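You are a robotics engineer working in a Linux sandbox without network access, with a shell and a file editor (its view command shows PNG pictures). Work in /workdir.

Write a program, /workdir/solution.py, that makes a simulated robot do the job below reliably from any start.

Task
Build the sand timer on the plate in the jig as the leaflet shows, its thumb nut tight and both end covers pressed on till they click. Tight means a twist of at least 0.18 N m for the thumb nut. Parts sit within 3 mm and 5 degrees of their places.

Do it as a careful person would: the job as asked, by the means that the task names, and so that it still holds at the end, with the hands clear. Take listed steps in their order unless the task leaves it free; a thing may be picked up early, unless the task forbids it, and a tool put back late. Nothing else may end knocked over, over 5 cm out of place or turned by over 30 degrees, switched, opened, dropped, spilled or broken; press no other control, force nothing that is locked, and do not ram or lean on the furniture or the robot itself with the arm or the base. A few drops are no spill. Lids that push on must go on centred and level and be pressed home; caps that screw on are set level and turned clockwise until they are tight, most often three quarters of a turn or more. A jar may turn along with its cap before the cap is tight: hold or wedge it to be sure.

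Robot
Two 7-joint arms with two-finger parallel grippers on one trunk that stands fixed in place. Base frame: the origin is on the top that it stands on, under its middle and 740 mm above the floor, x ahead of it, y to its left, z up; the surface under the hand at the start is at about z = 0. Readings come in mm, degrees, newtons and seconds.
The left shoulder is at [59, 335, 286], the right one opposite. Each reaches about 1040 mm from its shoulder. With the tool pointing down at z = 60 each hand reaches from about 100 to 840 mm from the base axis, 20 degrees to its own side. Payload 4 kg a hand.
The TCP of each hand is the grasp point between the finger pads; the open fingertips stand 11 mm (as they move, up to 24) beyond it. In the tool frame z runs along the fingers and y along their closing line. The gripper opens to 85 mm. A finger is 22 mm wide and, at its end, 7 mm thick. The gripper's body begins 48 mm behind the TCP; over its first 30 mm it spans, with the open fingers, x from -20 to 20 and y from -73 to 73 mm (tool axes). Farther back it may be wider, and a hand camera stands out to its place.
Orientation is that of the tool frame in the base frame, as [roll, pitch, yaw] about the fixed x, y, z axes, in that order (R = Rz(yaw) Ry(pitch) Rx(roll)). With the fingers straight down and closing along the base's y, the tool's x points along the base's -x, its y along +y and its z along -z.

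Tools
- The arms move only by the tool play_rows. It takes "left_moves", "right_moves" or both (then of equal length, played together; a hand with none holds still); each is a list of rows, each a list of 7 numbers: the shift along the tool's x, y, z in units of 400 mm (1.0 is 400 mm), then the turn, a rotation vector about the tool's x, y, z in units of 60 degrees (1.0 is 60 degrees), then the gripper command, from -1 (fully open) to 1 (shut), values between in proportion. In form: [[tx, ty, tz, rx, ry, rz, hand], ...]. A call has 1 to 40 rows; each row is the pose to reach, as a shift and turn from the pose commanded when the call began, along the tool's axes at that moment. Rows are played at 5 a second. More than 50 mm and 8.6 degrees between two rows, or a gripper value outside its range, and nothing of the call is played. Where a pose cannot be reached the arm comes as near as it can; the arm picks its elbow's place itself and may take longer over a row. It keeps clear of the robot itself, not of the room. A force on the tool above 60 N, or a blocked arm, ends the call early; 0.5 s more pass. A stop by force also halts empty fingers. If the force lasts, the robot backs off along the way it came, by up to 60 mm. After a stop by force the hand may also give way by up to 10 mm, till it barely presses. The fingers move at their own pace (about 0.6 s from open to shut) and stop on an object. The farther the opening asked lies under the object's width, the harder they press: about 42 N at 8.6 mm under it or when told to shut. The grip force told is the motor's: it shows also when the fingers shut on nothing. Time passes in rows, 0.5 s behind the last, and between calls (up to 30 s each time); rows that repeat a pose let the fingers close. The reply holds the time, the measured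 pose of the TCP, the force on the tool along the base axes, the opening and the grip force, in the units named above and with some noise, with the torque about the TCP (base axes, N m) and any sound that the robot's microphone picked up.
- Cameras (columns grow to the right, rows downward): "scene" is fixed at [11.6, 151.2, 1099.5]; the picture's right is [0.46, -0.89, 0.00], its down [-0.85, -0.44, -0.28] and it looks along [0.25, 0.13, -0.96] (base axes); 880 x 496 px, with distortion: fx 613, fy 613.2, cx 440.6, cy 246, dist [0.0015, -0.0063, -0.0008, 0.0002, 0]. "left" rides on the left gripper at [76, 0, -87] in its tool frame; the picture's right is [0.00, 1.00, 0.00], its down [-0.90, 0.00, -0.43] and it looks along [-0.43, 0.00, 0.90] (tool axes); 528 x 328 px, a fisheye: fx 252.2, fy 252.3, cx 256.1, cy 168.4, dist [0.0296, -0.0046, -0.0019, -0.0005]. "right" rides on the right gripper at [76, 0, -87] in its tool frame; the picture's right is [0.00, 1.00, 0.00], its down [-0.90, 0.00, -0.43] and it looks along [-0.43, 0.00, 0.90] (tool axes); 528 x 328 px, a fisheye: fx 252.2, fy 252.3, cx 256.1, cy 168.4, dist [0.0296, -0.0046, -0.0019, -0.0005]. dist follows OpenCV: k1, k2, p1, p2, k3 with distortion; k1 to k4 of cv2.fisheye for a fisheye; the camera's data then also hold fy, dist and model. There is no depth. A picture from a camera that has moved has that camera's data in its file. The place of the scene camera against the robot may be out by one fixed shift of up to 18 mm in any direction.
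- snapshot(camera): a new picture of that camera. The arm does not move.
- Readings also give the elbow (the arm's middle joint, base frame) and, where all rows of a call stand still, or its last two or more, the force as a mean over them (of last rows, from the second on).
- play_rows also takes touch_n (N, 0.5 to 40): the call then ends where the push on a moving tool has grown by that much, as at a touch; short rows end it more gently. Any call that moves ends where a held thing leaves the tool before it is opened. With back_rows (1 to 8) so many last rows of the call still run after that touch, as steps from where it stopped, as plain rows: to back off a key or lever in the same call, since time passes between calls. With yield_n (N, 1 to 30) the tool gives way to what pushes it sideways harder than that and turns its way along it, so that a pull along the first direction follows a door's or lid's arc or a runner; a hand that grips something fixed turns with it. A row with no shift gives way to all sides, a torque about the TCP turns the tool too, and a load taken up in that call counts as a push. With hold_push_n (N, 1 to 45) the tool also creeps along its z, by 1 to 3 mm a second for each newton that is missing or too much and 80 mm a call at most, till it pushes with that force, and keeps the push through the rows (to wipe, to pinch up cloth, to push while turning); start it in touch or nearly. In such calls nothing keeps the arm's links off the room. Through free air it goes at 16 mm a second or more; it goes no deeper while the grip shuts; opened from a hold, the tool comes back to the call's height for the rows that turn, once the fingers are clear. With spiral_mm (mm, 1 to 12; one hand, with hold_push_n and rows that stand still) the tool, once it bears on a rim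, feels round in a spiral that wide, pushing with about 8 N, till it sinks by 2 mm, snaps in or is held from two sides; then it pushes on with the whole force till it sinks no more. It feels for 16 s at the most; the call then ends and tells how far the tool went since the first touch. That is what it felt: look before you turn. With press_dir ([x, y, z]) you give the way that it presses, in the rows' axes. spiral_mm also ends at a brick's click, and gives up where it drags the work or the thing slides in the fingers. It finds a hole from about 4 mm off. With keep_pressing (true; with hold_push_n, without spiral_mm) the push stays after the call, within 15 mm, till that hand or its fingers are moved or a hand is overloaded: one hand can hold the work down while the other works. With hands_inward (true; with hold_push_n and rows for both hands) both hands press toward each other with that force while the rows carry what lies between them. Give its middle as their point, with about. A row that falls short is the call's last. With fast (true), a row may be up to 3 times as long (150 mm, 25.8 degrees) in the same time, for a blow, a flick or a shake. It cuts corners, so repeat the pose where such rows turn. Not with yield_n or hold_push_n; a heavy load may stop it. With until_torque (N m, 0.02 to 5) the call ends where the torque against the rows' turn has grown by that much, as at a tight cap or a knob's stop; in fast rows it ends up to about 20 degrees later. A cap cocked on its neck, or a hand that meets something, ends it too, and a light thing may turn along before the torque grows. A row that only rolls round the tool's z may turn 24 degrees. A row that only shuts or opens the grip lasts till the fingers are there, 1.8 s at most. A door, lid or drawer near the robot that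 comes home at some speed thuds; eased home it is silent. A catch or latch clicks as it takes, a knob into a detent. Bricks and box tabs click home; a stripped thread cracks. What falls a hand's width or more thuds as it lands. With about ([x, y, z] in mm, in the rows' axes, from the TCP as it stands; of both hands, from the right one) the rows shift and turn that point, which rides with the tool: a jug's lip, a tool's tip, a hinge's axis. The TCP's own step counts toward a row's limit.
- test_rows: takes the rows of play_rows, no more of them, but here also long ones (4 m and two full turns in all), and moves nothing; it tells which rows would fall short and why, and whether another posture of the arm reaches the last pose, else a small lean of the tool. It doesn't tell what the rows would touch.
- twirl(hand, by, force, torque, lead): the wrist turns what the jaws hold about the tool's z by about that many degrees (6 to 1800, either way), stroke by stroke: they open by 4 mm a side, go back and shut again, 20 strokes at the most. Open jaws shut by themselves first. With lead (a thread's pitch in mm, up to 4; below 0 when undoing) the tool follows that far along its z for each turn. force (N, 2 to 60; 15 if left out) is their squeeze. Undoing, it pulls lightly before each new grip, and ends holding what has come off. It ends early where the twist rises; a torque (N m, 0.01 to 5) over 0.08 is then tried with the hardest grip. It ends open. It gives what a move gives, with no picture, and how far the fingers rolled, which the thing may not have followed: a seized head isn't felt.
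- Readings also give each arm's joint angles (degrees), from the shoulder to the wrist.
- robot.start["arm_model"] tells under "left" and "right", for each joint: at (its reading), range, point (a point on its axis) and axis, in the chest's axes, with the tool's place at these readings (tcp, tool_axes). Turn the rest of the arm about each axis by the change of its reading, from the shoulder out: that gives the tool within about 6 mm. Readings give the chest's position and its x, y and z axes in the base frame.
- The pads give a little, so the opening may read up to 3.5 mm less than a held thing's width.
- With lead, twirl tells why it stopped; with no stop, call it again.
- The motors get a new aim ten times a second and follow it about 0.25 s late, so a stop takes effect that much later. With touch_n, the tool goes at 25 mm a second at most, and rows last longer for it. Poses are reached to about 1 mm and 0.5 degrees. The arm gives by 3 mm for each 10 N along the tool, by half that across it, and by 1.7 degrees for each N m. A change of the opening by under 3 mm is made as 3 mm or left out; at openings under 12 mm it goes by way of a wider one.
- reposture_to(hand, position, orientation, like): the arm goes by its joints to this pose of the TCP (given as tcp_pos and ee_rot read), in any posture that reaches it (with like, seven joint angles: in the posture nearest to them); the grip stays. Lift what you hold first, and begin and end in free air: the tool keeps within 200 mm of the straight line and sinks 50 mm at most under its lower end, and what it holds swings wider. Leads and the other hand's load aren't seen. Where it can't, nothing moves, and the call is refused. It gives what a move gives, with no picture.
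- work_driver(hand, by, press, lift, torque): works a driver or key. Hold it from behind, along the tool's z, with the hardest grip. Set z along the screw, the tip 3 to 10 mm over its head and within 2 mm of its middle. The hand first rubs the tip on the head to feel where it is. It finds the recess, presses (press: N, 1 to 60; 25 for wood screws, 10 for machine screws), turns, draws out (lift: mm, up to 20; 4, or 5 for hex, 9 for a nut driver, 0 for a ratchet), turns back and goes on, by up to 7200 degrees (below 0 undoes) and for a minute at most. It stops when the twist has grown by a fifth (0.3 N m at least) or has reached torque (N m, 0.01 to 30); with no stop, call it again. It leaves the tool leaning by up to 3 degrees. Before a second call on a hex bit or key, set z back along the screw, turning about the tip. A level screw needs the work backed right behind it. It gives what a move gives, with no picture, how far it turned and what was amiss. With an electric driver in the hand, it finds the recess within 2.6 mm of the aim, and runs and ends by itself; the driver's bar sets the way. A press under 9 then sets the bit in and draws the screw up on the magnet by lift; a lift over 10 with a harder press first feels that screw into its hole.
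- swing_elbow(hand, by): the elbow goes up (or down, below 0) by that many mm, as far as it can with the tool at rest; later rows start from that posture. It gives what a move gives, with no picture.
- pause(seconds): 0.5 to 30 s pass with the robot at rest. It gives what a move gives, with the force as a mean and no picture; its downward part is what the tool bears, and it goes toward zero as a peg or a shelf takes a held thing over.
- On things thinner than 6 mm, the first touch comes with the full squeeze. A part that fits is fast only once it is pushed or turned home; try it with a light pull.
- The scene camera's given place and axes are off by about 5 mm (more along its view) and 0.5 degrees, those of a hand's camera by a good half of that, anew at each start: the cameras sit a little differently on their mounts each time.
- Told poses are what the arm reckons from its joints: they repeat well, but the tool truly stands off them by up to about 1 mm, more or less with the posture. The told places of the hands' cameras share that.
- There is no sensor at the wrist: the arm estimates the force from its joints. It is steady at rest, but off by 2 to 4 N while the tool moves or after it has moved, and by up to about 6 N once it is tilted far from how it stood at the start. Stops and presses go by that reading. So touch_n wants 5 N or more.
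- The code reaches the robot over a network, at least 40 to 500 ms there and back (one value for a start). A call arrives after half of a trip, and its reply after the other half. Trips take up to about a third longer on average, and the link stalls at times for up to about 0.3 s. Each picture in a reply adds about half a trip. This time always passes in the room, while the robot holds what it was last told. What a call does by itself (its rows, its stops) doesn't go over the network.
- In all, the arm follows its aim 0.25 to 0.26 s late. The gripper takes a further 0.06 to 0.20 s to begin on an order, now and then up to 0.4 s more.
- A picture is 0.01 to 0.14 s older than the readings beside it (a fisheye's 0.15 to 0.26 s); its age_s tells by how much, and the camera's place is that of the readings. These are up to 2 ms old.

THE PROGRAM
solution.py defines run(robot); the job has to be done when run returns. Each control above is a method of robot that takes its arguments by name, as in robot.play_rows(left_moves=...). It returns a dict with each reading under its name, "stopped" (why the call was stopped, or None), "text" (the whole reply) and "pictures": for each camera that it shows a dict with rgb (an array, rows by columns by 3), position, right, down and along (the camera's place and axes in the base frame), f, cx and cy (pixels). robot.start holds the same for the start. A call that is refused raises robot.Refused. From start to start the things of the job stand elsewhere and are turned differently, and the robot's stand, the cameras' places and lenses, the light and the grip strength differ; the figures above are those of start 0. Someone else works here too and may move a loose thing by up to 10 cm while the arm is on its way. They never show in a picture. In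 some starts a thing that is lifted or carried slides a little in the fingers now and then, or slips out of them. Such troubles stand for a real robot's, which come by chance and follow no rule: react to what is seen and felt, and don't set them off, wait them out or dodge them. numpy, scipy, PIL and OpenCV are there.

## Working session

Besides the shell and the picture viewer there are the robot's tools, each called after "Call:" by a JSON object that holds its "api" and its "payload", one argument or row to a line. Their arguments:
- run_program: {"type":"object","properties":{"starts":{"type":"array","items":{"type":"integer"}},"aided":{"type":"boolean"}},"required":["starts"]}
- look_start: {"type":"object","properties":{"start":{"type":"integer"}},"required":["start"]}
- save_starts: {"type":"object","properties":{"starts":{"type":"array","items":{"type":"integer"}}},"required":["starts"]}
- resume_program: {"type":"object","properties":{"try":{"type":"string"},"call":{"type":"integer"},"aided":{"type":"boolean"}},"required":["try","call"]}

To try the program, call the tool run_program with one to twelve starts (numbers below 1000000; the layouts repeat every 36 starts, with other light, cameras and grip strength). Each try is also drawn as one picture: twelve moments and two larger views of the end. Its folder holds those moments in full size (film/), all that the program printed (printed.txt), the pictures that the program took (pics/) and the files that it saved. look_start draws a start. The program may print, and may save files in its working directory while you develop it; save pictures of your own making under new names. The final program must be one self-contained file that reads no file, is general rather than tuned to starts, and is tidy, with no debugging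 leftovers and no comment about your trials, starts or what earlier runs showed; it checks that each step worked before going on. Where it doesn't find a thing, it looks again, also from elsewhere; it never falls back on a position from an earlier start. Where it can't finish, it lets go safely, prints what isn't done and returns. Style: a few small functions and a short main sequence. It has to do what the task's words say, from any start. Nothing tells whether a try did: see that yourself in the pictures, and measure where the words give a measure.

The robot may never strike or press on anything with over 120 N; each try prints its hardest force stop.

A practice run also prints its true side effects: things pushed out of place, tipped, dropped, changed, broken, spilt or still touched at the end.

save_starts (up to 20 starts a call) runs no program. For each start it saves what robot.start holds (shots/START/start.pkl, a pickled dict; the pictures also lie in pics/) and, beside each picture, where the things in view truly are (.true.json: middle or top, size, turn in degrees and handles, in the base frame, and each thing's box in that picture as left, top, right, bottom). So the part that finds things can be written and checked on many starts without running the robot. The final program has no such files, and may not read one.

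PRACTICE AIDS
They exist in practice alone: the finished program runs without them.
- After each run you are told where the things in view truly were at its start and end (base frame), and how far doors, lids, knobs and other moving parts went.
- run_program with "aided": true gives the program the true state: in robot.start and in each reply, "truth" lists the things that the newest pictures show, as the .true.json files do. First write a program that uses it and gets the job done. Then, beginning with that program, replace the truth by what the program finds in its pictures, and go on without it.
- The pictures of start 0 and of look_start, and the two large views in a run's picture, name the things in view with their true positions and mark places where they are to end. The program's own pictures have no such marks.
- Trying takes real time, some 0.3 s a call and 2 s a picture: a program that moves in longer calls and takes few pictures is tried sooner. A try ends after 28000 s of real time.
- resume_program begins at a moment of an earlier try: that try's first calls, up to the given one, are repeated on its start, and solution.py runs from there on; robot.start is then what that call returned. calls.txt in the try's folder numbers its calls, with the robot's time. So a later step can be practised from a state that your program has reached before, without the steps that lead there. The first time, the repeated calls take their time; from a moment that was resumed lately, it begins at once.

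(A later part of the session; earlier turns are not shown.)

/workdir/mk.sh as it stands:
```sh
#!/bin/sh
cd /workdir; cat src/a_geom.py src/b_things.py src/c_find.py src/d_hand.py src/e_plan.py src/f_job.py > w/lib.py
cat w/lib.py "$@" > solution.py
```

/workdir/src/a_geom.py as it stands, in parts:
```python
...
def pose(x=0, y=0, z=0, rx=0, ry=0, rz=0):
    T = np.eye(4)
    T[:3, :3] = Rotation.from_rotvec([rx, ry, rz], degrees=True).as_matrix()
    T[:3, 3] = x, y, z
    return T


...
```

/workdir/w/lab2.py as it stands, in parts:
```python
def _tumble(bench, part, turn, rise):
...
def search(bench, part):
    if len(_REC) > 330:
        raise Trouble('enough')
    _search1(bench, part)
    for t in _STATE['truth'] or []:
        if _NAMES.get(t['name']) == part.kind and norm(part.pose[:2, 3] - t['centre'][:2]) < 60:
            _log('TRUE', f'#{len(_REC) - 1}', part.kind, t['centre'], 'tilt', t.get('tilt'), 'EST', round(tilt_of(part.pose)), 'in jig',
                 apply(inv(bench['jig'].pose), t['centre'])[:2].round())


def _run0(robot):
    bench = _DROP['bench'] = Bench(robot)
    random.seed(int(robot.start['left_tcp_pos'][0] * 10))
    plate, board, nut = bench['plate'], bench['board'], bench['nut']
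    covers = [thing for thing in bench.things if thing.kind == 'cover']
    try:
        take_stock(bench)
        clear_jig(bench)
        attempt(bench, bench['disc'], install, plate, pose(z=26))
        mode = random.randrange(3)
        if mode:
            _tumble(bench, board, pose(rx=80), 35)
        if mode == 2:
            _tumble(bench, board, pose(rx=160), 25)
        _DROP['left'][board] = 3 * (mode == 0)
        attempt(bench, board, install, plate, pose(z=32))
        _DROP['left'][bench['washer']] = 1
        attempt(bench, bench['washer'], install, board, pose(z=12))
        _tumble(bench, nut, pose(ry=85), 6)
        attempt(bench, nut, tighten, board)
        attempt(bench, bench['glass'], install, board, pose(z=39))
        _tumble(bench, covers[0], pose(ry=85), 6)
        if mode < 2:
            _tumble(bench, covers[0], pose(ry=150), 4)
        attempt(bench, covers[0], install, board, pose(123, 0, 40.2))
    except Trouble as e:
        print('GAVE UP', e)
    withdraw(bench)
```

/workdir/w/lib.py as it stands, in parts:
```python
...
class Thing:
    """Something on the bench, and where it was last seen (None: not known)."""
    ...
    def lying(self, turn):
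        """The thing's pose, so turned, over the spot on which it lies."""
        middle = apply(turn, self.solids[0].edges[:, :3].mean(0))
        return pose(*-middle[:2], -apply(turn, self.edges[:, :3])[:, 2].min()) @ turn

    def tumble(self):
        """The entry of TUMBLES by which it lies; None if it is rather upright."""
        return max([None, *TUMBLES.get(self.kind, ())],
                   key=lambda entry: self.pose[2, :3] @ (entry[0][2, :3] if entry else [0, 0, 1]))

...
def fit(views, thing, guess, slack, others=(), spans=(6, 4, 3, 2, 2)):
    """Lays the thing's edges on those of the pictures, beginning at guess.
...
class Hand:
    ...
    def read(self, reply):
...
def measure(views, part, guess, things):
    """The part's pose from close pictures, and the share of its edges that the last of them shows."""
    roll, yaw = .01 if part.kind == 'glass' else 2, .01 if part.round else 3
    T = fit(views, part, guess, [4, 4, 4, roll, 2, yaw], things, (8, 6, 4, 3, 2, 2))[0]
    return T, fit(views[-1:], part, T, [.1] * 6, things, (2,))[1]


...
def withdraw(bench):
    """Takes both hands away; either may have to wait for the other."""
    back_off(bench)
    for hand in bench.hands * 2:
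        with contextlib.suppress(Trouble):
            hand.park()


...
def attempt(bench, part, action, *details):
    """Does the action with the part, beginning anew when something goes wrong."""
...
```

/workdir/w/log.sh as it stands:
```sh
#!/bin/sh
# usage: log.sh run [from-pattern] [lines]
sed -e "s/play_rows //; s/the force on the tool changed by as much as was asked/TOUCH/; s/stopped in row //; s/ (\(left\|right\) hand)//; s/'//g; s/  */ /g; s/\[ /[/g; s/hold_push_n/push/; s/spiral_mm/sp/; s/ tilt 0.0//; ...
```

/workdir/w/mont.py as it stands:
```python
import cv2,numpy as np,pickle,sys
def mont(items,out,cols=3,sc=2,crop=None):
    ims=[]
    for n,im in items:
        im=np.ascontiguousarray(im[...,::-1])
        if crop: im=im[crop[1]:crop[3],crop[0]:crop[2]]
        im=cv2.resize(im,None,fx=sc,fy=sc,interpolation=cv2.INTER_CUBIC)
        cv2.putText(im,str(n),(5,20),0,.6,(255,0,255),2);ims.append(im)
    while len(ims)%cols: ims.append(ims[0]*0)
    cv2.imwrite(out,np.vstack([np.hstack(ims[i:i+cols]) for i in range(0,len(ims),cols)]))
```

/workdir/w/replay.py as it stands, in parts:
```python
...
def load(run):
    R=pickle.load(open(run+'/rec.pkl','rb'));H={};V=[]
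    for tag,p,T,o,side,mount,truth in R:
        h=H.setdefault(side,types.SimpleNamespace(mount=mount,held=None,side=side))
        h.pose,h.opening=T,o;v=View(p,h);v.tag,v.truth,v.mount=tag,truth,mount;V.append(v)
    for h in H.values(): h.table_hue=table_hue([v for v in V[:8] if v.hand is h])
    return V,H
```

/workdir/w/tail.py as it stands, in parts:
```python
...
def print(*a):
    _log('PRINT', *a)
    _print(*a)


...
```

```bash
cd /workdir; python3 - <<'E'
s=open('w/lab2.py').read()
i=s.index("        mode = random.randrange(3)")
s=s[:i]+'''        mode = random.randrange(3)
        _tumble(bench, board, pose(rx=80), 35)
        if mode == 2:
            _tumble(bench, board, pose(rx=160), 25)
        attempt(bench, board, install, plate, pose(z=32))
        _tumble(bench, nut, pose(ry=76), 3)
        for _ in range(3):
            if nut.tumble():
                attempt(bench, nut, move_aside)
        _tumble(bench, covers[0], pose(ry=75), 4)
        if mode < 2:
            _tumble(bench, covers[0], pose(ry=140), 3)
        attempt(bench, covers[0], install, board, pose(123, 0, 40.2))
    except Trouble as e:
        print('GAVE UP', e)
    withdraw(bench)
'''
s=s.replace('len(_REC) > 330','len(_REC) > 220')
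open('w/lab3.py','w').write(s)
E
./mk.sh w/tail.py w/drop.py w/lab3.py
```

```text
(no output)
```

Call:
{"api": "run_program", "payload": {
  "starts": [36,37,38,39,40,41,42,43,44,45,46,47],
  "aided": true
}}

```text
start 36: the program ran to its end; ended at 789 s after 346 calls; force stops 0; side effects: none; picture: runs/028_start36/film.png
truly, at the start (base frame, mm): spacer disc middle [235.0, 358.0, 16.0], turned -90.0 degrees; brass washer middle [235.0, 292.0, 15.0], turned -90.0 degrees; scale board middle [295.0, 568.0, 25.0], turned -124.0 degrees; sand glass middle [440.0, -49.0, 9.0], turned -162.0 degrees; thumb nut middle [165.0, 250.0, 6.0], turned 176.0 degrees; end cover middle [187.0, 172.0, 9.0], turned 116.0 degrees; end cover middle [451.0, -125.0, 9.0], turned 162.0 degrees; wall plate middle [370.0, 210.0, 34.0], turned -90.0 degrees; leaflet middle [611.0, 284.0, 133.0], turned -98.0 degrees
truly, at the end (base frame, mm): brass washer middle [235.0, 292.0, 15.0], turned -90.0 degrees; scale board middle [370.0, 211.0, 57.0], turned 90.0 degrees; sand glass middle [440.0, -49.0, 9.0], turned -162.0 degrees; thumb nut middle [165.0, 250.0, 6.0], turned 176.0 degrees; end cover middle [370.0, 334.0, 81.0], turned -90.0 degrees
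disc: it slipped out of the fingers; looking whether it fell into place
disc: it does not sit right; looking again
board: it slipped out of the fingers; looking again

start 37: the program ran to its end; ended at 977 s after 433 calls; force stops 1, the hardest at 65 N; side effects: none; picture: runs/028_start37/film.png
truly, at the start (base frame, mm): spacer disc middle [235.0, 208.0, 16.0], turned -90.0 degrees; brass washer middle [242.0, 146.0, 15.0], turned -78.0 degrees; scale board middle [500.0, 342.0, 25.0], turned 105.0 degrees; sand glass middle [355.0, -173.0, 16.0], turned 49.0 degrees; thumb nut middle [261.0, 48.0, 6.0], turned 33.0 degrees; end cover middle [166.0, 33.0, 9.0], turned -78.0 degrees; end cover middle [401.0, -316.0, 9.0], turned 103.0 degrees; wall plate middle [370.0, 60.0, 34.0], turned -90.0 degrees; leaflet middle [685.0, 7.0, 133.0], turned -90.0 degrees
truly, at the end (base frame, mm): brass washer middle [242.0, 146.0, 15.0], turned -78.0 degrees; scale board middle [370.0, 59.0, 57.0], turned 90.0 degrees; sand glass middle [355.0, -173.0, 16.0], turned 49.0 degrees; thumb nut middle [374.0, 376.0, 6.0], turned -13.0 degrees; end cover middle [366.0, 257.0, 9.0], turned -74.0 degrees; end cover middle [370.0, -64.0, 81.0], turned 90.0 degrees
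While backing off: it slipped out of the fingers

start 38: the program ran to its end; ended at 494 s after 248 calls; force stops 0; side effects: none; picture: runs/028_start38/film.png
truly, at the start (base frame, mm): spacer disc middle [185.0, 158.0, 16.0], turned -90.0 degrees; brass washer middle [188.0, 91.0, 15.0], turned -89.0 degrees; scale board middle [367.0, 324.0, 25.0], turned -50.0 degrees; sand glass middle [376.0, -224.0, 9.0], turned -9.0 degrees; thumb nut middle [206.0, 12.0, 6.0], turned 124.0 degrees; end cover middle [126.0, 15.0, 9.0], turned -67.0 degrees; end cover middle [333.0, -309.0, 9.0], turned 24.0 degrees; leaflet middle [615.0, 74.0, 133.0], turned -94.0 degrees; wall plate middle [320.0, 10.0, 34.0], turned -90.0 degrees
truly, at the end (base frame, mm): brass washer middle [188.0, 91.0, 15.0], turned -89.0 degrees; scale board middle [320.0, 10.0, 57.0], turned -90.0 degrees; sand glass middle [376.0, -224.0, 9.0], turned -9.0 degrees; thumb nut middle [210.0, 9.0, 6.0], turned -147.0 degrees; end cover middle [320.0, 133.0, 81.0], turned -90.0 degrees; end cover middle [333.0, -309.0, 9.0], turned 24.0 degrees

start 39: the program ran to its end; ended at 1043 s after 426 calls; force stops 0; side effects: none; picture: runs/028_start39/film.png
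truly, at the start (base frame, mm): spacer disc middle [658.0, 115.0, 16.0], turned 180.0 degrees; brass washer middle [592.0, 115.0, 15.0], turned 180.0 degrees; scale board middle [835.0, -44.0, 25.0], turned 36.0 degrees; sand glass middle [162.0, 81.0, 9.0], turned 113.0 degrees; thumb nut middle [532.0, 65.0, 6.0], turned -177.0 degrees; end cover middle [343.0, 201.0, 9.0], turned -153.0 degrees; end cover middle [289.0, -94.0, 9.0], turned -175.0 degrees; leaflet middle [575.0, -290.0, 133.0], turned -179.0 degrees; wall plate middle [510.0, -20.0, 34.0], turned 180.0 degrees
truly, at the end (base frame, mm): brass washer middle [592.0, 115.0, 15.0], turned 180.0 degrees; scale board middle [511.0, -20.0, 57.0], turned 0.0 degrees; sand glass middle [162.0, 81.0, 9.0], turned 113.0 degrees; thumb nut middle [216.0, 63.0, 6.0], turned 138.0 degrees; end cover middle [343.0, 201.0, 9.0], turned -153.0 degrees; end cover middle [634.0, -21.0, 81.0], turned 0.0 degrees

start 40: the program ran to its end; ended at 651 s after 339 calls; force stops 0; side effects: none; picture: runs/028_start40/film.png
truly, at the start (base frame, mm): spacer disc middle [235.0, 308.0, 16.0], turned -90.0 degrees; brass washer middle [235.0, 242.0, 15.0], turned -90.0 degrees; scale board middle [381.0, 488.0, 25.0], turned 17.0 degrees; sand glass middle [335.0, -258.0, 9.0], turned 40.0 degrees; thumb nut middle [169.0, 234.0, 6.0], turned 7.0 degrees; end cover middle [494.0, 43.0, 9.0], turned 39.0 degrees; end cover middle [254.0, -213.0, 9.0], turned 32.0 degrees; leaflet middle [662.0, 140.0, 133.0], turned -96.0 degrees; wall plate middle [370.0, 160.0, 34.0], turned -90.0 degrees
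truly, at the end (base frame, mm): brass washer middle [235.0, 242.0, 15.0], turned -90.0 degrees; scale board middle [370.0, 160.0, 57.0], turned -90.0 degrees; sand glass middle [289.0, -343.0, 9.0], turned 40.0 degrees; thumb nut middle [257.0, 155.0, 6.0], turned 46.0 degrees; end cover middle [494.0, 43.0, 9.0], turned 39.0 degrees; end cover middle [370.0, 37.0, 81.0], turned 90.0 degrees

start 41: the program ran to its end; ended at 560 s after 292 calls; force stops 1, the hardest at 60 N; side effects: none; picture: runs/028_start41/film.png
truly, at the start (base frame, mm): spacer disc middle [235.0, 258.0, 16.0], turned -90.0 degrees; brass washer middle [235.0, 192.0, 15.0], turned -90.0 degrees; scale board middle [442.0, 447.0, 25.0], turned 111.0 degrees; sand glass middle [363.0, -105.0, 16.0], turned -51.0 degrees; thumb nut middle [327.0, 311.0, 6.0], turned 143.0 degrees; end cover middle [187.0, 80.0, 9.0], turned 163.0 degrees; end cover middle [358.0, -248.0, 9.0], turned -157.0 degrees; wall plate middle [370.0, 110.0, 34.0], turned -90.0 degrees; leaflet middle [638.0, 11.0, 133.0], turned -102.0 degrees
truly, at the end (base frame, mm): brass washer middle [235.0, 192.0, 15.0], turned -90.0 degrees; scale board middle [370.0, 109.0, 57.0], turned 90.0 degrees; sand glass middle [362.0, -105.0, 17.0], turned -51.0 degrees; thumb nut middle [441.0, 360.0, 6.0], turned 48.0 degrees; end cover middle [371.0, -14.0, 79.0], turned -90.0 degrees; end cover middle [358.0, -248.0, 9.0], turned -157.0 degrees

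start 42: the program ran to its end; ended at 863 s after 361 calls; force stops 0; side effects: none; picture: runs/028_start42/film.png
truly, at the start (base frame, mm): spacer disc middle [185.0, 258.0, 16.0], turned -90.0 degrees; brass washer middle [185.0, 192.0, 15.0], turned -90.0 degrees; scale board middle [355.0, 405.0, 25.0], turned -144.0 degrees; sand glass middle [338.0, -243.0, 9.0], turned -115.0 degrees; thumb nut middle [205.0, 115.0, 6.0], turned 121.0 degrees; end cover middle [377.0, -68.0, 9.0], turned -100.0 degrees; end cover middle [212.0, -214.0, 9.0], turned 77.0 degrees; leaflet middle [574.0, 59.0, 133.0], turned -84.0 degrees; wall plate middle [320.0, 110.0, 34.0], turned -90.0 degrees
truly, at the end (base frame, mm): scale board middle [320.0, 110.0, 57.0], turned 90.0 degrees; sand glass middle [338.0, -243.0, 9.0], turned -115.0 degrees; thumb nut middle [209.0, 111.0, 6.0], turned 31.0 degrees; end cover middle [377.0, -68.0, 9.0], turned -100.0 degrees; end cover middle [321.0, -13.0, 81.0], turned 90.0 degrees

start 43: the program ran to its end; ended at 1458 s after 669 calls; force stops 0; side effects: none; picture: runs/028_start43/film.png
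truly, at the start (base frame, mm): spacer disc middle [185.0, 358.0, 16.0], turned -90.0 degrees; brass washer middle [185.0, 292.0, 15.0], turned -90.0 degrees; scale board middle [414.0, 565.0, 25.0], turned -137.0 degrees; sand glass middle [217.0, 198.0, 9.0], turned 92.0 degrees; thumb nut middle [89.0, 231.0, 6.0], turned -7.0 degrees; end cover middle [282.0, 0.0, 9.0], turned -51.0 degrees; end cover middle [301.0, -106.0, 9.0], turned -165.0 degrees; leaflet middle [576.0, 117.0, 133.0], turned -102.0 degrees; wall plate middle [320.0, 210.0, 34.0], turned -90.0 degrees
truly, at the end (base frame, mm): brass washer middle [185.0, 292.0, 15.0], turned -90.0 degrees; scale board middle [320.0, 210.0, 57.0], turned 90.0 degrees; sand glass middle [217.0, 198.0, 9.0], turned 92.0 degrees; thumb nut middle [337.0, 422.0, 6.0], turned -170.0 degrees; end cover middle [281.0, 1.0, 9.0], turned -52.0 degrees; end cover middle [515.0, 144.0, 9.0], turned -154.0 degrees
board: it slipped out of the fingers; looking again
cover: the cover is out of reach; looking again
cover: the cover is out of reach; looking again
cover: the cover is out of reach; looking again
cover: the cover is out of reach; looking again
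cover: the cover is out of reach; looking again
cover: the fingers did not close on it; looking again
cover: the cover is out of reach; looking again
cover: the fingers did not close on it; looking again
cover: the cover is out of reach; looking again
GAVE UP the cover could not be handled

start 44: the program ran to its end; ended at 645 s after 319 calls; force stops 0; side effects: none; picture: runs/028_start44/film.png
truly, at the start (base frame, mm): spacer disc middle [235.0, 359.0, 16.0], turned -93.0 degrees; brass washer middle [225.0, 290.0, 15.0], turned -91.0 degrees; scale board middle [352.0, 552.0, 25.0], turned 25.0 degrees; sand glass middle [292.0, 8.0, 13.0], turned 178.0 degrees; thumb nut middle [196.0, 179.0, 6.0], turned 138.0 degrees; end cover middle [123.0, 217.0, 9.0], turned -31.0 degrees; end cover middle [458.0, -154.0, 9.0], turned 85.0 degrees; leaflet middle [569.0, 173.0, 133.0], turned -82.0 degrees; wall plate middle [370.0, 210.0, 34.0], turned -90.0 degrees
truly, at the end (base frame, mm): brass washer middle [225.0, 290.0, 15.0], turned -91.0 degrees; scale board middle [370.0, 209.0, 57.0], turned -90.0 degrees; sand glass middle [292.0, 8.0, 13.0], turned 178.0 degrees; thumb nut middle [290.0, 489.0, 6.0], turned 47.0 degrees; end cover middle [123.0, 217.0, 9.0], turned -31.0 degrees; end cover middle [370.0, 86.0, 81.0], turned 90.0 degrees

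start 45: the program ran to its end; ended at 956 s after 415 calls; force stops 0; side effects: none; picture: runs/028_start45/film.png
truly, at the start (base frame, mm): spacer disc middle [658.0, 115.0, 16.0], turned 180.0 degrees; brass washer middle [592.0, 115.0, 15.0], turned 180.0 degrees; scale board middle [768.0, 85.0, 25.0], turned -96.0 degrees; sand glass middle [250.0, -73.0, 15.0], turned 0.0 degrees; thumb nut middle [535.0, 163.0, 6.0], turned -164.0 degrees; end cover middle [286.0, -7.0, 9.0], turned 13.0 degrees; end cover middle [134.0, 39.0, 9.0], turned -76.0 degrees; wall plate middle [510.0, -20.0, 34.0], turned 180.0 degrees; leaflet middle [590.0, -262.0, 133.0], turned -165.0 degrees
truly, at the end (base frame, mm): brass washer middle [592.0, 115.0, 15.0], turned 180.0 degrees; scale board middle [511.0, -20.0, 57.0], turned -180.0 degrees; sand glass middle [250.0, -73.0, 15.0], turned 0.0 degrees; thumb nut middle [513.0, 127.0, 6.0], turned 16.0 degrees; end cover middle [480.0, 205.0, 9.0], turned 90.0 degrees; end cover middle [634.0, -20.0, 81.0], turned 0.0 degrees

start 46: the program ran to its end; ended at 495 s after 243 calls; force stops 0; side effects: none; picture: runs/028_start46/film.png
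truly, at the start (base frame, mm): spacer disc middle [235.0, 308.0, 16.0], turned -90.0 degrees; brass washer middle [235.0, 242.0, 15.0], turned -90.0 degrees; scale board middle [326.0, 464.0, 25.0], turned 39.0 degrees; sand glass middle [432.0, -67.0, 16.0], turned -71.0 degrees; thumb nut middle [158.0, -16.0, 6.0], turned 141.0 degrees; end cover middle [337.0, -30.0, 9.0], turned -79.0 degrees; end cover middle [288.0, -215.0, 9.0], turned -43.0 degrees; wall plate middle [370.0, 160.0, 34.0], turned -90.0 degrees; leaflet middle [656.0, 160.0, 133.0], turned -86.0 degrees
truly, at the end (base frame, mm): brass washer middle [235.0, 242.0, 15.0], turned -90.0 degrees; scale board middle [370.0, 160.0, 57.0], turned -90.0 degrees; sand glass middle [440.0, -80.0, 9.0], turned -120.0 degrees; thumb nut middle [158.0, -16.0, 6.0], turned 141.0 degrees; end cover middle [369.0, 37.0, 81.0], turned -90.0 degrees; end cover middle [288.0, -215.0, 9.0], turned -43.0 degrees

start 47: the program ran to its end; ended at 596 s after 323 calls; force stops 0; side effects: none; picture: runs/028_start47/film.png
truly, at the start (base frame, mm): spacer disc middle [234.0, 313.0, 16.0], turned -90.0 degrees; brass washer middle [235.0, 242.0, 15.0], turned -90.0 degrees; scale board middle [416.0, 424.0, 25.0], turned 178.0 degrees; sand glass middle [196.0, 189.0, 15.0], turned -176.0 degrees; thumb nut middle [280.0, 282.0, 6.0], turned 163.0 degrees; end cover middle [387.0, -102.0, 9.0], turned -131.0 degrees; end cover middle [320.0, -232.0, 9.0], turned -54.0 degrees; wall plate middle [370.0, 160.0, 34.0], turned -90.0 degrees; leaflet middle [604.0, 26.0, 133.0], turned -93.0 degrees
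truly, at the end (base frame, mm): brass washer middle [235.0, 242.0, 15.0], turned -90.0 degrees; scale board middle [370.0, 159.0, 57.0], turned 90.0 degrees; sand glass middle [196.0, 189.0, 15.0], turned -176.0 degrees; thumb nut middle [446.0, 436.0, 6.0], turned 15.0 degrees; end cover middle [371.0, 36.0, 81.0], turned -90.0 degrees; end cover middle [320.0, -232.0, 9.0], turned -54.0 degrees
```

```bash
cd /workdir; for s in 36 37 38 39 40 41 42 43 44 45 46 47; do echo "== $s"; grep -E 'TUMBLE|TRUE|PRINT|picked (board|nut|cover)|force on the tool (rose|was|above)|over 60|blocked' runs/028_start$s/log.txt | sed -e 's/  */ /g; s/\.0\b//g; s/ in jig.*//; s/\[[0-9]* \([0-9]*s\)\]/\1/; s/picked \(\w*\) \(\w\)\w* .* tilt \([0-9.]*\) .*/pick \1 \2 \3/; s/TRUE #[0-9]* \(\w*\) \[.*\] tilt/\1 true/' | cut -d' ' -f2- | head -32 | tr '\n' '|'; echo; done
```

```text
== 36
PRINT disc: it slipped out of the fingers; looking whether it fell into place|PRINT disc: it does not sit right; looking again|disc true 180 EST 0|pick board l 180|TUMBLED board 80|NO TUMBLE board|pick board l 180|PRINT board: it slipped out of the fingers; looking again|pick board l 180|NO TUMBLE nut|pick cover r 156|TUMBLED cover 75|cover true 90 EST 89|pick cover l 90|cover true 0 EST 0|pick cover l 168|
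== 37
pick board l 180|TUMBLED board 80|board true 0 EST 0|pick board l 168|pick nut r 180|TUMBLE FAILED the hand did not arrive (None)|PRINT While backing off: it slipped out of the fingers|TUMBLED nut 76|nut true 0 EST 0|pick cover l 180|TUMBLED cover 75|cover true 90 EST 89|pick cover l 90|TUMBLED cover 140|cover true 180 EST 179|cover true 180 EST 179|cover true 0 EST 0|pick cover r 144|cover true 90 EST 90|pick cover r 90|cover true 0 EST 2|pick cover r 180|
== 38
pick board l 180|TUMBLED board 80|board true 0 EST 0|board true 0 EST 0|pick board l 168|pick nut l 180|TUMBLE FAILED there is no clear way for the hand|TUMBLED nut 76|nut true 0 EST 0|NO TUMBLE cover|NO TUMBLE cover|pick cover r 180|
== 39
board true 0 EST 0|board true 0 EST 0|board true 0 EST 0|board true 0 EST 0|board true 0 EST 0|board true 0 EST 0|TUMBLE FAILED it could not be taken|TUMBLED board 80|board true 0 EST 0|pick board r 156|pick nut r 144|TUMBLED nut 76|nut true 0 EST 0|pick cover l 180|TUMBLED cover 75|cover true 90 EST 89|pick cover l 90|TUMBLED cover 140|cover true 0 EST 2|pick cover r 180|
== 40
pick board l 180|TUMBLED board 80|board true 0 EST 0|NO TUMBLE board|pick board l 168|pick nut r 144|TUMBLED nut 76|nut true 90 EST 90|pick nut l 90|nut true 180 EST 0|pick cover l 180|TUMBLED cover 75|cover true 90 EST 91|pick cover l 90|cover true 0 EST 0|pick cover l 180|
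== 41
pick board l 180|TUMBLED board 80|board true 0 EST 0|pick board l 168|pick nut r 168|TUMBLE FAILED the hand did not arrive (stopped in row 1 (right hand): the force on the tool passed its limit at 60 N (the readings are from after the stop); the commanded pose is now the measured one)|TUMBLED nut 76|nut true 0 EST 0|pick cover l 168|TUMBLED cover 75|cover true 90 EST 90|pick cover l 90|TUMBLE FAILED it slipped out of the fingers|TUMBLED cover 140|cover true 180 EST 0|pick cover r 180|
== 42
board true 0 EST 0|pick board l 180|TUMBLED board 80|board true 180 EST 179|pick board l 0|board true 90 EST 91|pick board l 90|board true 0 EST 0|pick board l 168|pick nut r 180|TUMBLE FAILED there is no clear way for the hand|TUMBLED nut 76|nut true 0 EST 0|pick cover l 180|TUMBLE FAILED there is no clear way for the hand|TUMBLED cover 75|cover true 0 EST 6|NO TUMBLE cover|pick cover l 180|
== 43
pick board l 180|TUMBLED board 80|board true 0 EST 0|PRINT board: it slipped out of the fingers; looking again|board true 0 EST 0|pick board l 180|pick nut r 144|TUMBLED nut 76|nut true 90 EST 91|pick nut l 90|nut true 0 EST 0|pick cover l 180|TUMBLED cover 75|cover true 90 EST 90|pick cover l 90|TUMBLE FAILED it slipped out of the fingers|TUMBLED cover 140|cover true 0 EST 0|PRINT cover: the cover is out of reach; looking again|cover true 0 EST 34|cover true 0 EST 0|PRINT cover: the cover is out of reach; looking again|cover true 0 EST 37|cover true 0 EST 88|cover true 0 EST 0|PRINT cover: the cover is out of reach; looking again|cover true 0 EST 72|cover true 0 EST 86|PRINT cover: the cover is out of reach; looking again|cover true 0 EST 0|PRINT cover: the cover is out of reach; looking again|cover true 0 EST 36|
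== 44
pick board l 180|TUMBLED board 80|board true 0 EST 0|NO TUMBLE board|pick board l 168|pick nut r 168|TUMBLE FAILED the hand did not arrive (None)|TUMBLED nut 76|nut true 0 EST 0|pick cover l 180|TUMBLED cover 75|cover true 90 EST 90|pick cover l 90|cover true 0 EST 2|pick cover l 180|
== 45
NO TUMBLE board|pick board r 144|pick board r 156|pick nut r 180|TUMBLED nut 76|nut true 90 EST 89|pick nut l 90|nut true 180 EST 0|pick cover l 180|TUMBLED cover 75|cover true 90 EST 90|pick cover l 90|TUMBLED cover 140|cover true 180 EST 178|pick cover l 24|cover true 90 EST 90|pick cover l 90|cover true 0 EST 0|pick cover r 180|
== 46
pick board l 168|TUMBLED board 80|board true 0 EST 0|pick board l 168|NO TUMBLE nut|pick cover l 180|TUMBLE FAILED there is no clear way for the hand|TUMBLED cover 75|cover true 0 EST 0|NO TUMBLE cover|pick cover l 180|
== 47
pick board l 180|TUMBLED board 80|board true 0 EST 0|NO TUMBLE board|pick board l 168|pick nut r 180|play_rows r {} z 67.7 F [1.1, 1.6, 1.1] w 25.2 in row 1 (right hand): the arm was blocked (hand on something outside) |TUMBLE FAILED the hand did not arrive (stopped in row 1 (right hand): the arm was blocked (hand on something outside); the commanded pose is now the measured one)|TUMBLED nut 76|nut true 0 EST 0|pick cover l 180|TUMBLED cover 75|cover true 90 EST 89|pick cover l 90|cover true 0 EST 0|pick cover l 180|
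```

```bash
cd /workdir; w/log.sh 028_start39 'sits True' 26; echo; w/log.sh 028_start37 'TUMBLED cover 140' 32; echo;  w/log.sh 028_start41 'TUMBLED cover 140' 20
```

```text
[87 168s] sits True
[96 191s] fit inspect #21 board [833.9 -44.3 -1.1] yaw 35.8 tilt 0.7 share 0.74 moved 3.1 ERR [-1.1 -0.3 -1.1] -0.2
[96 191s] fit inspect #21 board [833.9 -44.3 -1.1] yaw 35.9 tilt 0.7 share 0.78 moved 0 ERR [-1.1 -0.3 -1.1] -0.1
[96 191s] SEARCH board
[108 219s] locate board [834.4 -44.3 -0.4] yaw 36.2
[108 219s] TRUE #24 board [835, -44, 25] tilt 0 EST 0 in jig [-325. 23.]
[115 261s] fit inspect #26 board [834.4 -44.9 -0.8] yaw 36.2 tilt 0.5 share 0.80 moved 1.1 ERR [-0.6 -0.9 -0.8] 0.2
[115 261s] fit inspect #26 board [834.4 -44.9 -0.8] yaw 36.2 tilt 0.5 share 0.80 moved 0 ERR [-0.6 -0.9 -0.8] 0.2
[115 261s] SEARCH board
[127 290s] locate board [834.4 -44.3 -0.5] yaw 36.2
[127 290s] TRUE #29 board [835, -44, 25] tilt 0 EST 0 in jig [-325. 23.]
[134 331s] fit inspect #31 board [834.1 -44.3 -1.6] yaw 35.9 tilt 1 share 0.83 moved 3.4 ERR [-0.9 -0.3 -1.6] -0.1
[134 331s] fit inspect #31 board [834.1 -44.3 -1.6] yaw 35.9 tilt 1 share 0.85 moved 0 ERR [-0.9 -0.3 -1.6] -0.1
[134 331s] SEARCH board
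[161 381s] locate washer [592.1 114.4 13. ] yaw 0
[161 381s] locate nut [532.6 64.5 0.1] yaw 0
[161 381s] locate cover [289.2 -94.2 0.3] yaw 4.1
[161 381s] locate board [834.3 -44.4 0.3] yaw 36.2
[161 381s] locate glass [161.5 80.7 8.8] yaw 113.2
[161 381s] locate cover [343.3 200.6 0.1] yaw 26.9
[161 381s] TRUE #39 board [835, -44, 25] tilt 0 EST 0 in jig [-325. 23.]
[168 423s] fit inspect #41 board [834.8 -44.3 -2.9] yaw 36 tilt 1.3 share 0.87 moved 6.5 ERR [-0.2 -0.3 -2.9] 0
[168 423s] fit inspect #41 board [834.8 -44.3 -2.9] yaw 36 tilt 1.3 share 0.93 moved 0 ERR [-0.2 -0.3 -2.9] 0
[168 423s] SEARCH board
[180 453s] locate board [834.3 -44.1 -0.3] yaw 36.2
[180 453s] TRUE #44 board [835, -44, 25] tilt 0 EST 0 in jig [-325. 23.]

[258 574s] TUMBLED cover 140
[258 574s] SEARCH cover
[267 588s] locate cover [366.6 257.3 18.5] yaw -74.1 tilt 178.9
[267 588s] TRUE #49 cover [366, 257, 9] tilt 180 EST 179 in jig [-197. -5.]
[276 626s] fit inspect #51 cover [365.8 256.6 17.2] yaw -74.1 tilt 179.8 share 0.55 moved 2.3 ERR [-0.2 -0.4 17.2] -0.1
[276 626s] fit inspect #51 cover [365.8 256.6 17.2] yaw -74.1 tilt 179.7 share 0.38 moved 0 ERR [-0.2 -0.4 17.2] -0.1
[276 626s] SEARCH cover
[288 655s] locate cover [367. 256.6 17.7] yaw 105.5 tilt 178.9
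[288 655s] TRUE #54 cover [366, 257, 9] tilt 180 EST 179 in jig [-197. -5.]
[296 692s] fit inspect #56 cover [366. 257.7 16.2] yaw 105.6 tilt 179.2 share 0.58 moved 2.4 ERR [-0. 0.7 16.2] -0.4
[296 692s] fit inspect #56 cover [366. 257.7 16.2] yaw 105.6 tilt 179.2 share 0.35 moved 0 ERR [-0. 0.7 16.2] -0.4
[296 692s] SEARCH cover
[323 744s] locate washer [242.7 146.1 13. ] yaw 0
[323 744s] locate nut [374.7 377.4 -0.2] yaw -0
[323 744s] locate cover [401.9 -315.5 0.6] yaw 102.7
[323 744s] locate glass [355.8 -173.1 16.5] yaw 49.2 tilt 3.1
[323 744s] locate cover [366.9 257.9 -0.1] yaw 105.8
[323 744s] TRUE #64 cover [401, -316, 9] tilt 0 EST 0 in jig [376. 30.]
[329 784s] fit inspect #66 cover [401.1 -315.5 0.4] yaw 102.9 tilt 0.8 share 0.94 moved 1 ERR [0.1 0.5 0.4] -0.1
[329 784s] fit inspect #66 cover [401.1 -315.5 0.4] yaw 102.9 tilt 0.8 share 0.95 moved 0 ERR [0.1 0.5 0.4] -0.1
[329 784s] fit inspect #66 cover [401.1 -315.4 0. ] yaw 102.9 share 0.91 moved 0.1 ERR [0.1 0.6 0. ] -0.1
[334 791s] r {touch_n: 6} z 26.5 F [-0.4, -0.1, 2.8] w 61.2 
[336 793s] picked cover right [-10.4 -0. 26.4] yaw 180 tilt 144 opening 52.1
[336 793s] PUT DOWN cover [267.6 55.8 17. ] yaw -40.6 tilt 90
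[340 804s] fit regard_load #67 cover [266.5 54.5 39.5] yaw 145 tilt 88.3 share 0.73 moved 1.5 ERR [6.5 -4.5 16.5] -10
[344 810s] r {touch_n: 6} z 27.5 F [0.6, 2, 1.8] w 52.1 7: TOUCH 
[346 813s] SEARCH cover
[356 828s] locate cover [267. 56.1 16.9] yaw 2.1 tilt 90.2
[356 828s] TRUE #70 cover [260, 60, 17] tilt 90 EST 90 in jig [-0. -111.]
[363 853s] fit inspect #72 cover [267.1 55.9 17.7] yaw -3.9 tilt 90.3 share 0.81 moved 0.9 ERR [7.1 -4.1 17.7] 26.1
[363 853s] fit inspect #72 cover [267.1 56. 17.7] yaw -3.8 tilt 90.3 share 0.79 moved 0 ERR [7.1 -4. 17.7] 26.2
[366 858s] r {touch_n: 6} z 35.7 F [0.7, -0.8, 2] w 61.2 

[249 490s] TUMBLED cover 140
[249 490s] SEARCH cover
[258 502s] locate cover [477.4 51.7 0.1] yaw 95.2
[258 502s] TRUE #48 cover [477, 53, 9] tilt 180 EST 0 in jig [57. 107.]
[266 529s] fit inspect #50 cover [477.2 52.9 1.8] yaw 95.3 tilt 0.7 share 0.78 moved 2.3 ERR [0.2 -0.1 1.8] 0.3
[266 529s] fit inspect #50 cover [477.2 52.8 1.8] yaw 95.3 tilt 0.7 share 0.76 moved 0 ERR [0.2 -0.2 1.8] 0.3
[266 529s] fit inspect #50 cover [476.4 53.3 0. ] yaw 95.4 share 0.71 moved 1 ERR [-0.6 0.3 0. ] 0.4
[271 535s] r {touch_n: 6} z 26.8 F [-1.6, 1.5, 1] w 43.7 
[273 538s] picked cover right [0. -0. 26.7] yaw -90 tilt 180 opening 33.8
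[273 538s] insert cover goal tcp [369.5 -13.2 99.3]
[279 544s] fit regard_load #52 cover [369.6 -12.2 105.7] yaw 90.4 tilt 0.6 share 0.79 moved 2.5 ERR [-0.4 -0.2 0.7] 0.4
[279 544s] fit insert #52 board [370.3 108.8 32. ] yaw -90.1 share 0.89 moved 1.1 ERR [0.3 -0.2 -0. ] -0.1
[282 547s] r {touch_n: 6} z 97.2 F [0.2, 2.7, -0.2] w 33.8 
[290 554s] fit sits #54 cover [370.9 -14.4 72.4] yaw 89.4 tilt 0.3 share 0.76 moved 1.1 ERR [-0.1 -0.4 1.4] -0.6
[290 554s] fit sits #54 cover [370.9 -14.4 72.4] yaw 89.4 tilt 0.3 share 0.74 moved 0 ERR [-0.1 -0.4 1.4] -0.6
[290 554s] sits True
[292 560s] end; cpu 145.951103551
```

```bash
cd /workdir; cat w/show2.py; cat w/replay.py; python3 w/show2.py 028_start37:50,51,66 028_start41:49,50,54 c=3 s=1
```

```text
"""show2.py run:idx,idx run:idx ... [c=cols] [s=scale]"""
import sys,pickle;sys.path.insert(0,'w')
from mont import mont
items=[];c=3;s=1
for a in sys.argv[1:]:
    if a[:2]=='c=': c=int(a[2:])
    elif a[:2]=='s=': s=float(a[2:])
    else:
        run,idx=a.split(':');R=pickle.load(open(f'runs/{run}/rec.pkl','rb'))
        items+=[(f'{run[9:]}:{i} {R[int(i)][0]}',R[int(i)][1]['rgb']) for i in idx.split(',')]
mont(items,'w/a.png',cols=c,sc=s)
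import sys,pickle,types;sys.path.insert(0,'w')
import numpy as np, lib
from lib import *
np.set_printoptions(precision=2,suppress=True,linewidth=170)
def load(run):
    R=pickle.load(open(run+'/rec.pkl','rb'));H={};V=[]
    for tag,p,T,o,side,mount,truth in R:
        h=H.setdefault(side,types.SimpleNamespace(mount=mount,held=None,side=side))
        h.pose,h.opening=T,o;v=View(p,h);v.tag,v.truth,v.mount=tag,truth,mount;V.append(v)
    for h in H.values(): h.table_hue=table_hue([v for v in V[:8] if v.hand is h])
    return V,H
```

View /workdir/w/a.png

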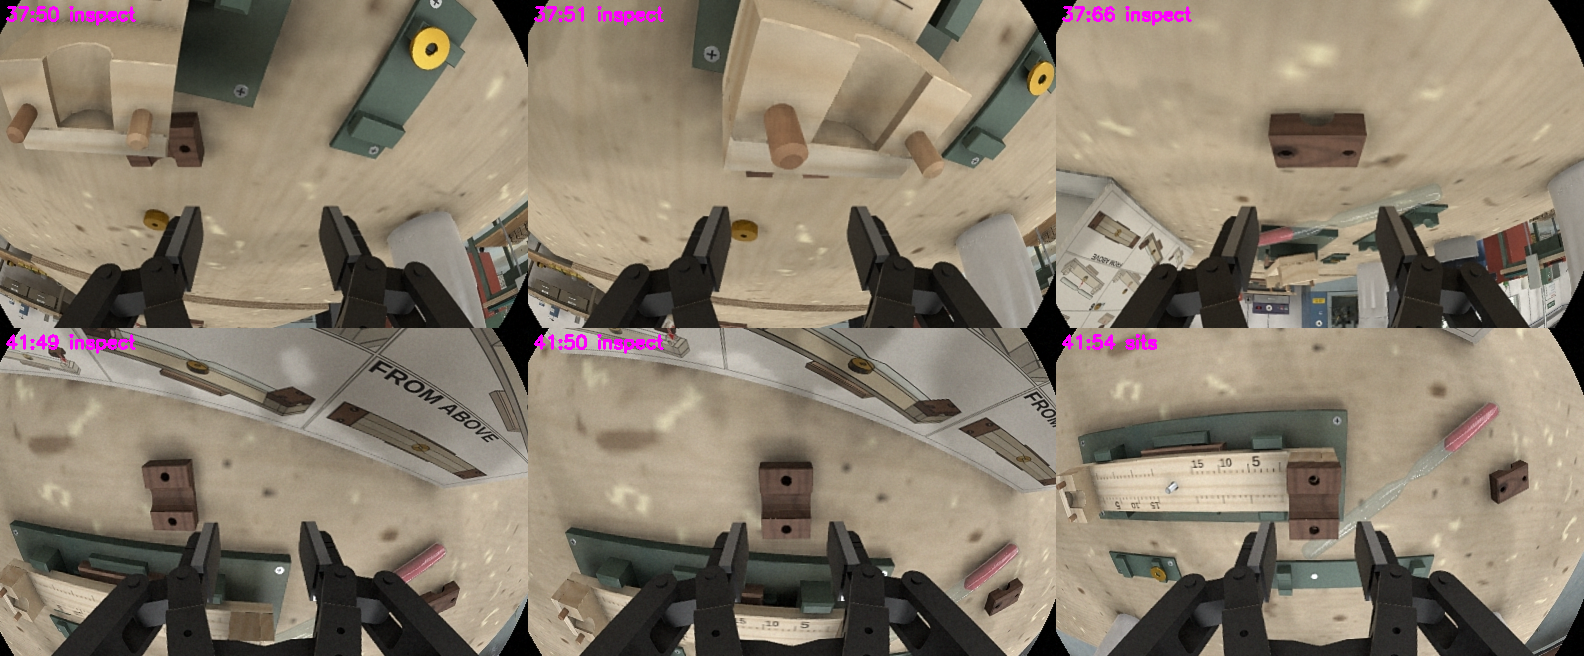

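```bash
cd /workdir; cat > w/t13.py <<'E'
"""close views of covers: upright against upturned"""
from replay import *
import re,glob
for run in sorted(glob.glob('runs/028*')+glob.glob('runs/026*')+glob.glob('runs/025*')):
    L=open(run+'/log.txt').read()
    rows={}
    for m in re.finditer(r'fit inspect #(\d+) cover \[(.*?)\] yaw (\S+) tilt (\S+) share (\S+)',L):
        rows.setdefault(int(m[1]),(np.array(m[2].split(),float),float(m[3]),float(m[4]),float(m[5])))
    if not rows: continue
    V,H=load(run);out=[]
    for i,(p,yaw,tilt,share) in rows.items():
        if 10<tilt<170 or share<.5: continue
        vs=V[i-1:i+1]
        for v in vs: v.hand.mount=v.mount
        ts=[t for t in vs[1].truth or [] if t['name']=='end cover' and norm(p[:2]-t['centre'][:2])<6]
        if not ts: continue
        c=Thing('cover');T=pose(p[0],p[1],p[2]-17*(tilt>90),rz=yaw)
        s=[]
        for U in T,T@c.lying(pose(ry=180)):
            U,sh=measure(vs,c,U,[])
            s+=[sh,fit(vs,c,U,[.1]*6,[],(2,))[1]]
        out.append(f"{'BACK' if ts[0]['tilt']>90 else ''}{s[0]:.2f}/{s[2]:.2f}({s[1]-s[3]:+.2f})")
    print(run[5:],*out,flush=True)
E
./mk.sh; OMP_NUM_THREADS=1 timeout 550 python3 w/t13.py
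```

```text
025_start37 0.83/0.77(+0.10) 0.97/0.79(+0.15)
025_start38 0.94/0.80(+0.11) 0.88/0.77(+0.11)
025_start39 0.86/0.80(+0.05) 0.84/0.77(+0.08)
025_start40 0.83/0.77(+0.05) 0.82/0.73(+0.06)
025_start41 0.90/0.78(+0.09) 0.89/0.80(+0.09)
025_start42 0.93/0.81(+0.12) 0.75/0.69(+0.08)
025_start43 0.89/0.77(+0.09) 0.94/0.79(+0.15)
025_start44 0.84/0.67(+0.15) 0.89/0.78(+0.10)
025_start45 0.74/0.74(-0.04) 0.77/0.74(-0.01)
025_start46 0.96/0.76(+0.14) 0.88/0.78(+0.10)
025_start47 0.88/0.72(+0.14) 0.91/0.76(+0.15)
026_start50 0.92/0.79(+0.14) 0.91/0.76(+0.15)
026_start51 0.91/0.74(+0.11) 0.98/0.81(+0.14) 0.91/0.73(+0.14)
026_start53 0.85/0.77(+0.07) 0.90/0.81(+0.11)
026_start55 0.87/0.71(+0.11)
026_start56 0.85/0.70(+0.16)
026_start58 0.97/0.80(+0.14) 0.86/0.79(+0.08)
028_start36 0.81/0.72(+0.10) 0.85/0.76(+0.09)
028_start37 0.87/0.77(+0.09) BACK0.35/0.36(-0.00) BACK0.35/0.36(-0.00) 0.95/0.80(+0.14) 0.89/0.79(+0.11)
028_start38 0.86/0.79(+0.10)
028_start39 0.86/0.81(+0.03) 0.92/0.80(+0.11)
028_start40 0.85/0.75(+0.05) 0.94/0.79(+0.13)
028_start41 0.94/0.75(+0.12) BACK0.74/0.84(-0.08)
028_start42 0.82/0.76(+0.08) 0.82/0.75(+0.04)
028_start43 0.87/0.74(+0.11)
028_start44 0.91/0.81(+0.11) 0.92/0.78(+0.11)
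028_start45 0.82/0.75(+0.10) BACK0.77/0.87(-0.11) 0.87/0.80(+0.05)
028_start46 0.93/0.78(+0.10) 0.86/0.78(+0.08)
028_start47 0.94/0.74(+0.15) 0.89/0.74(+0.13)
```

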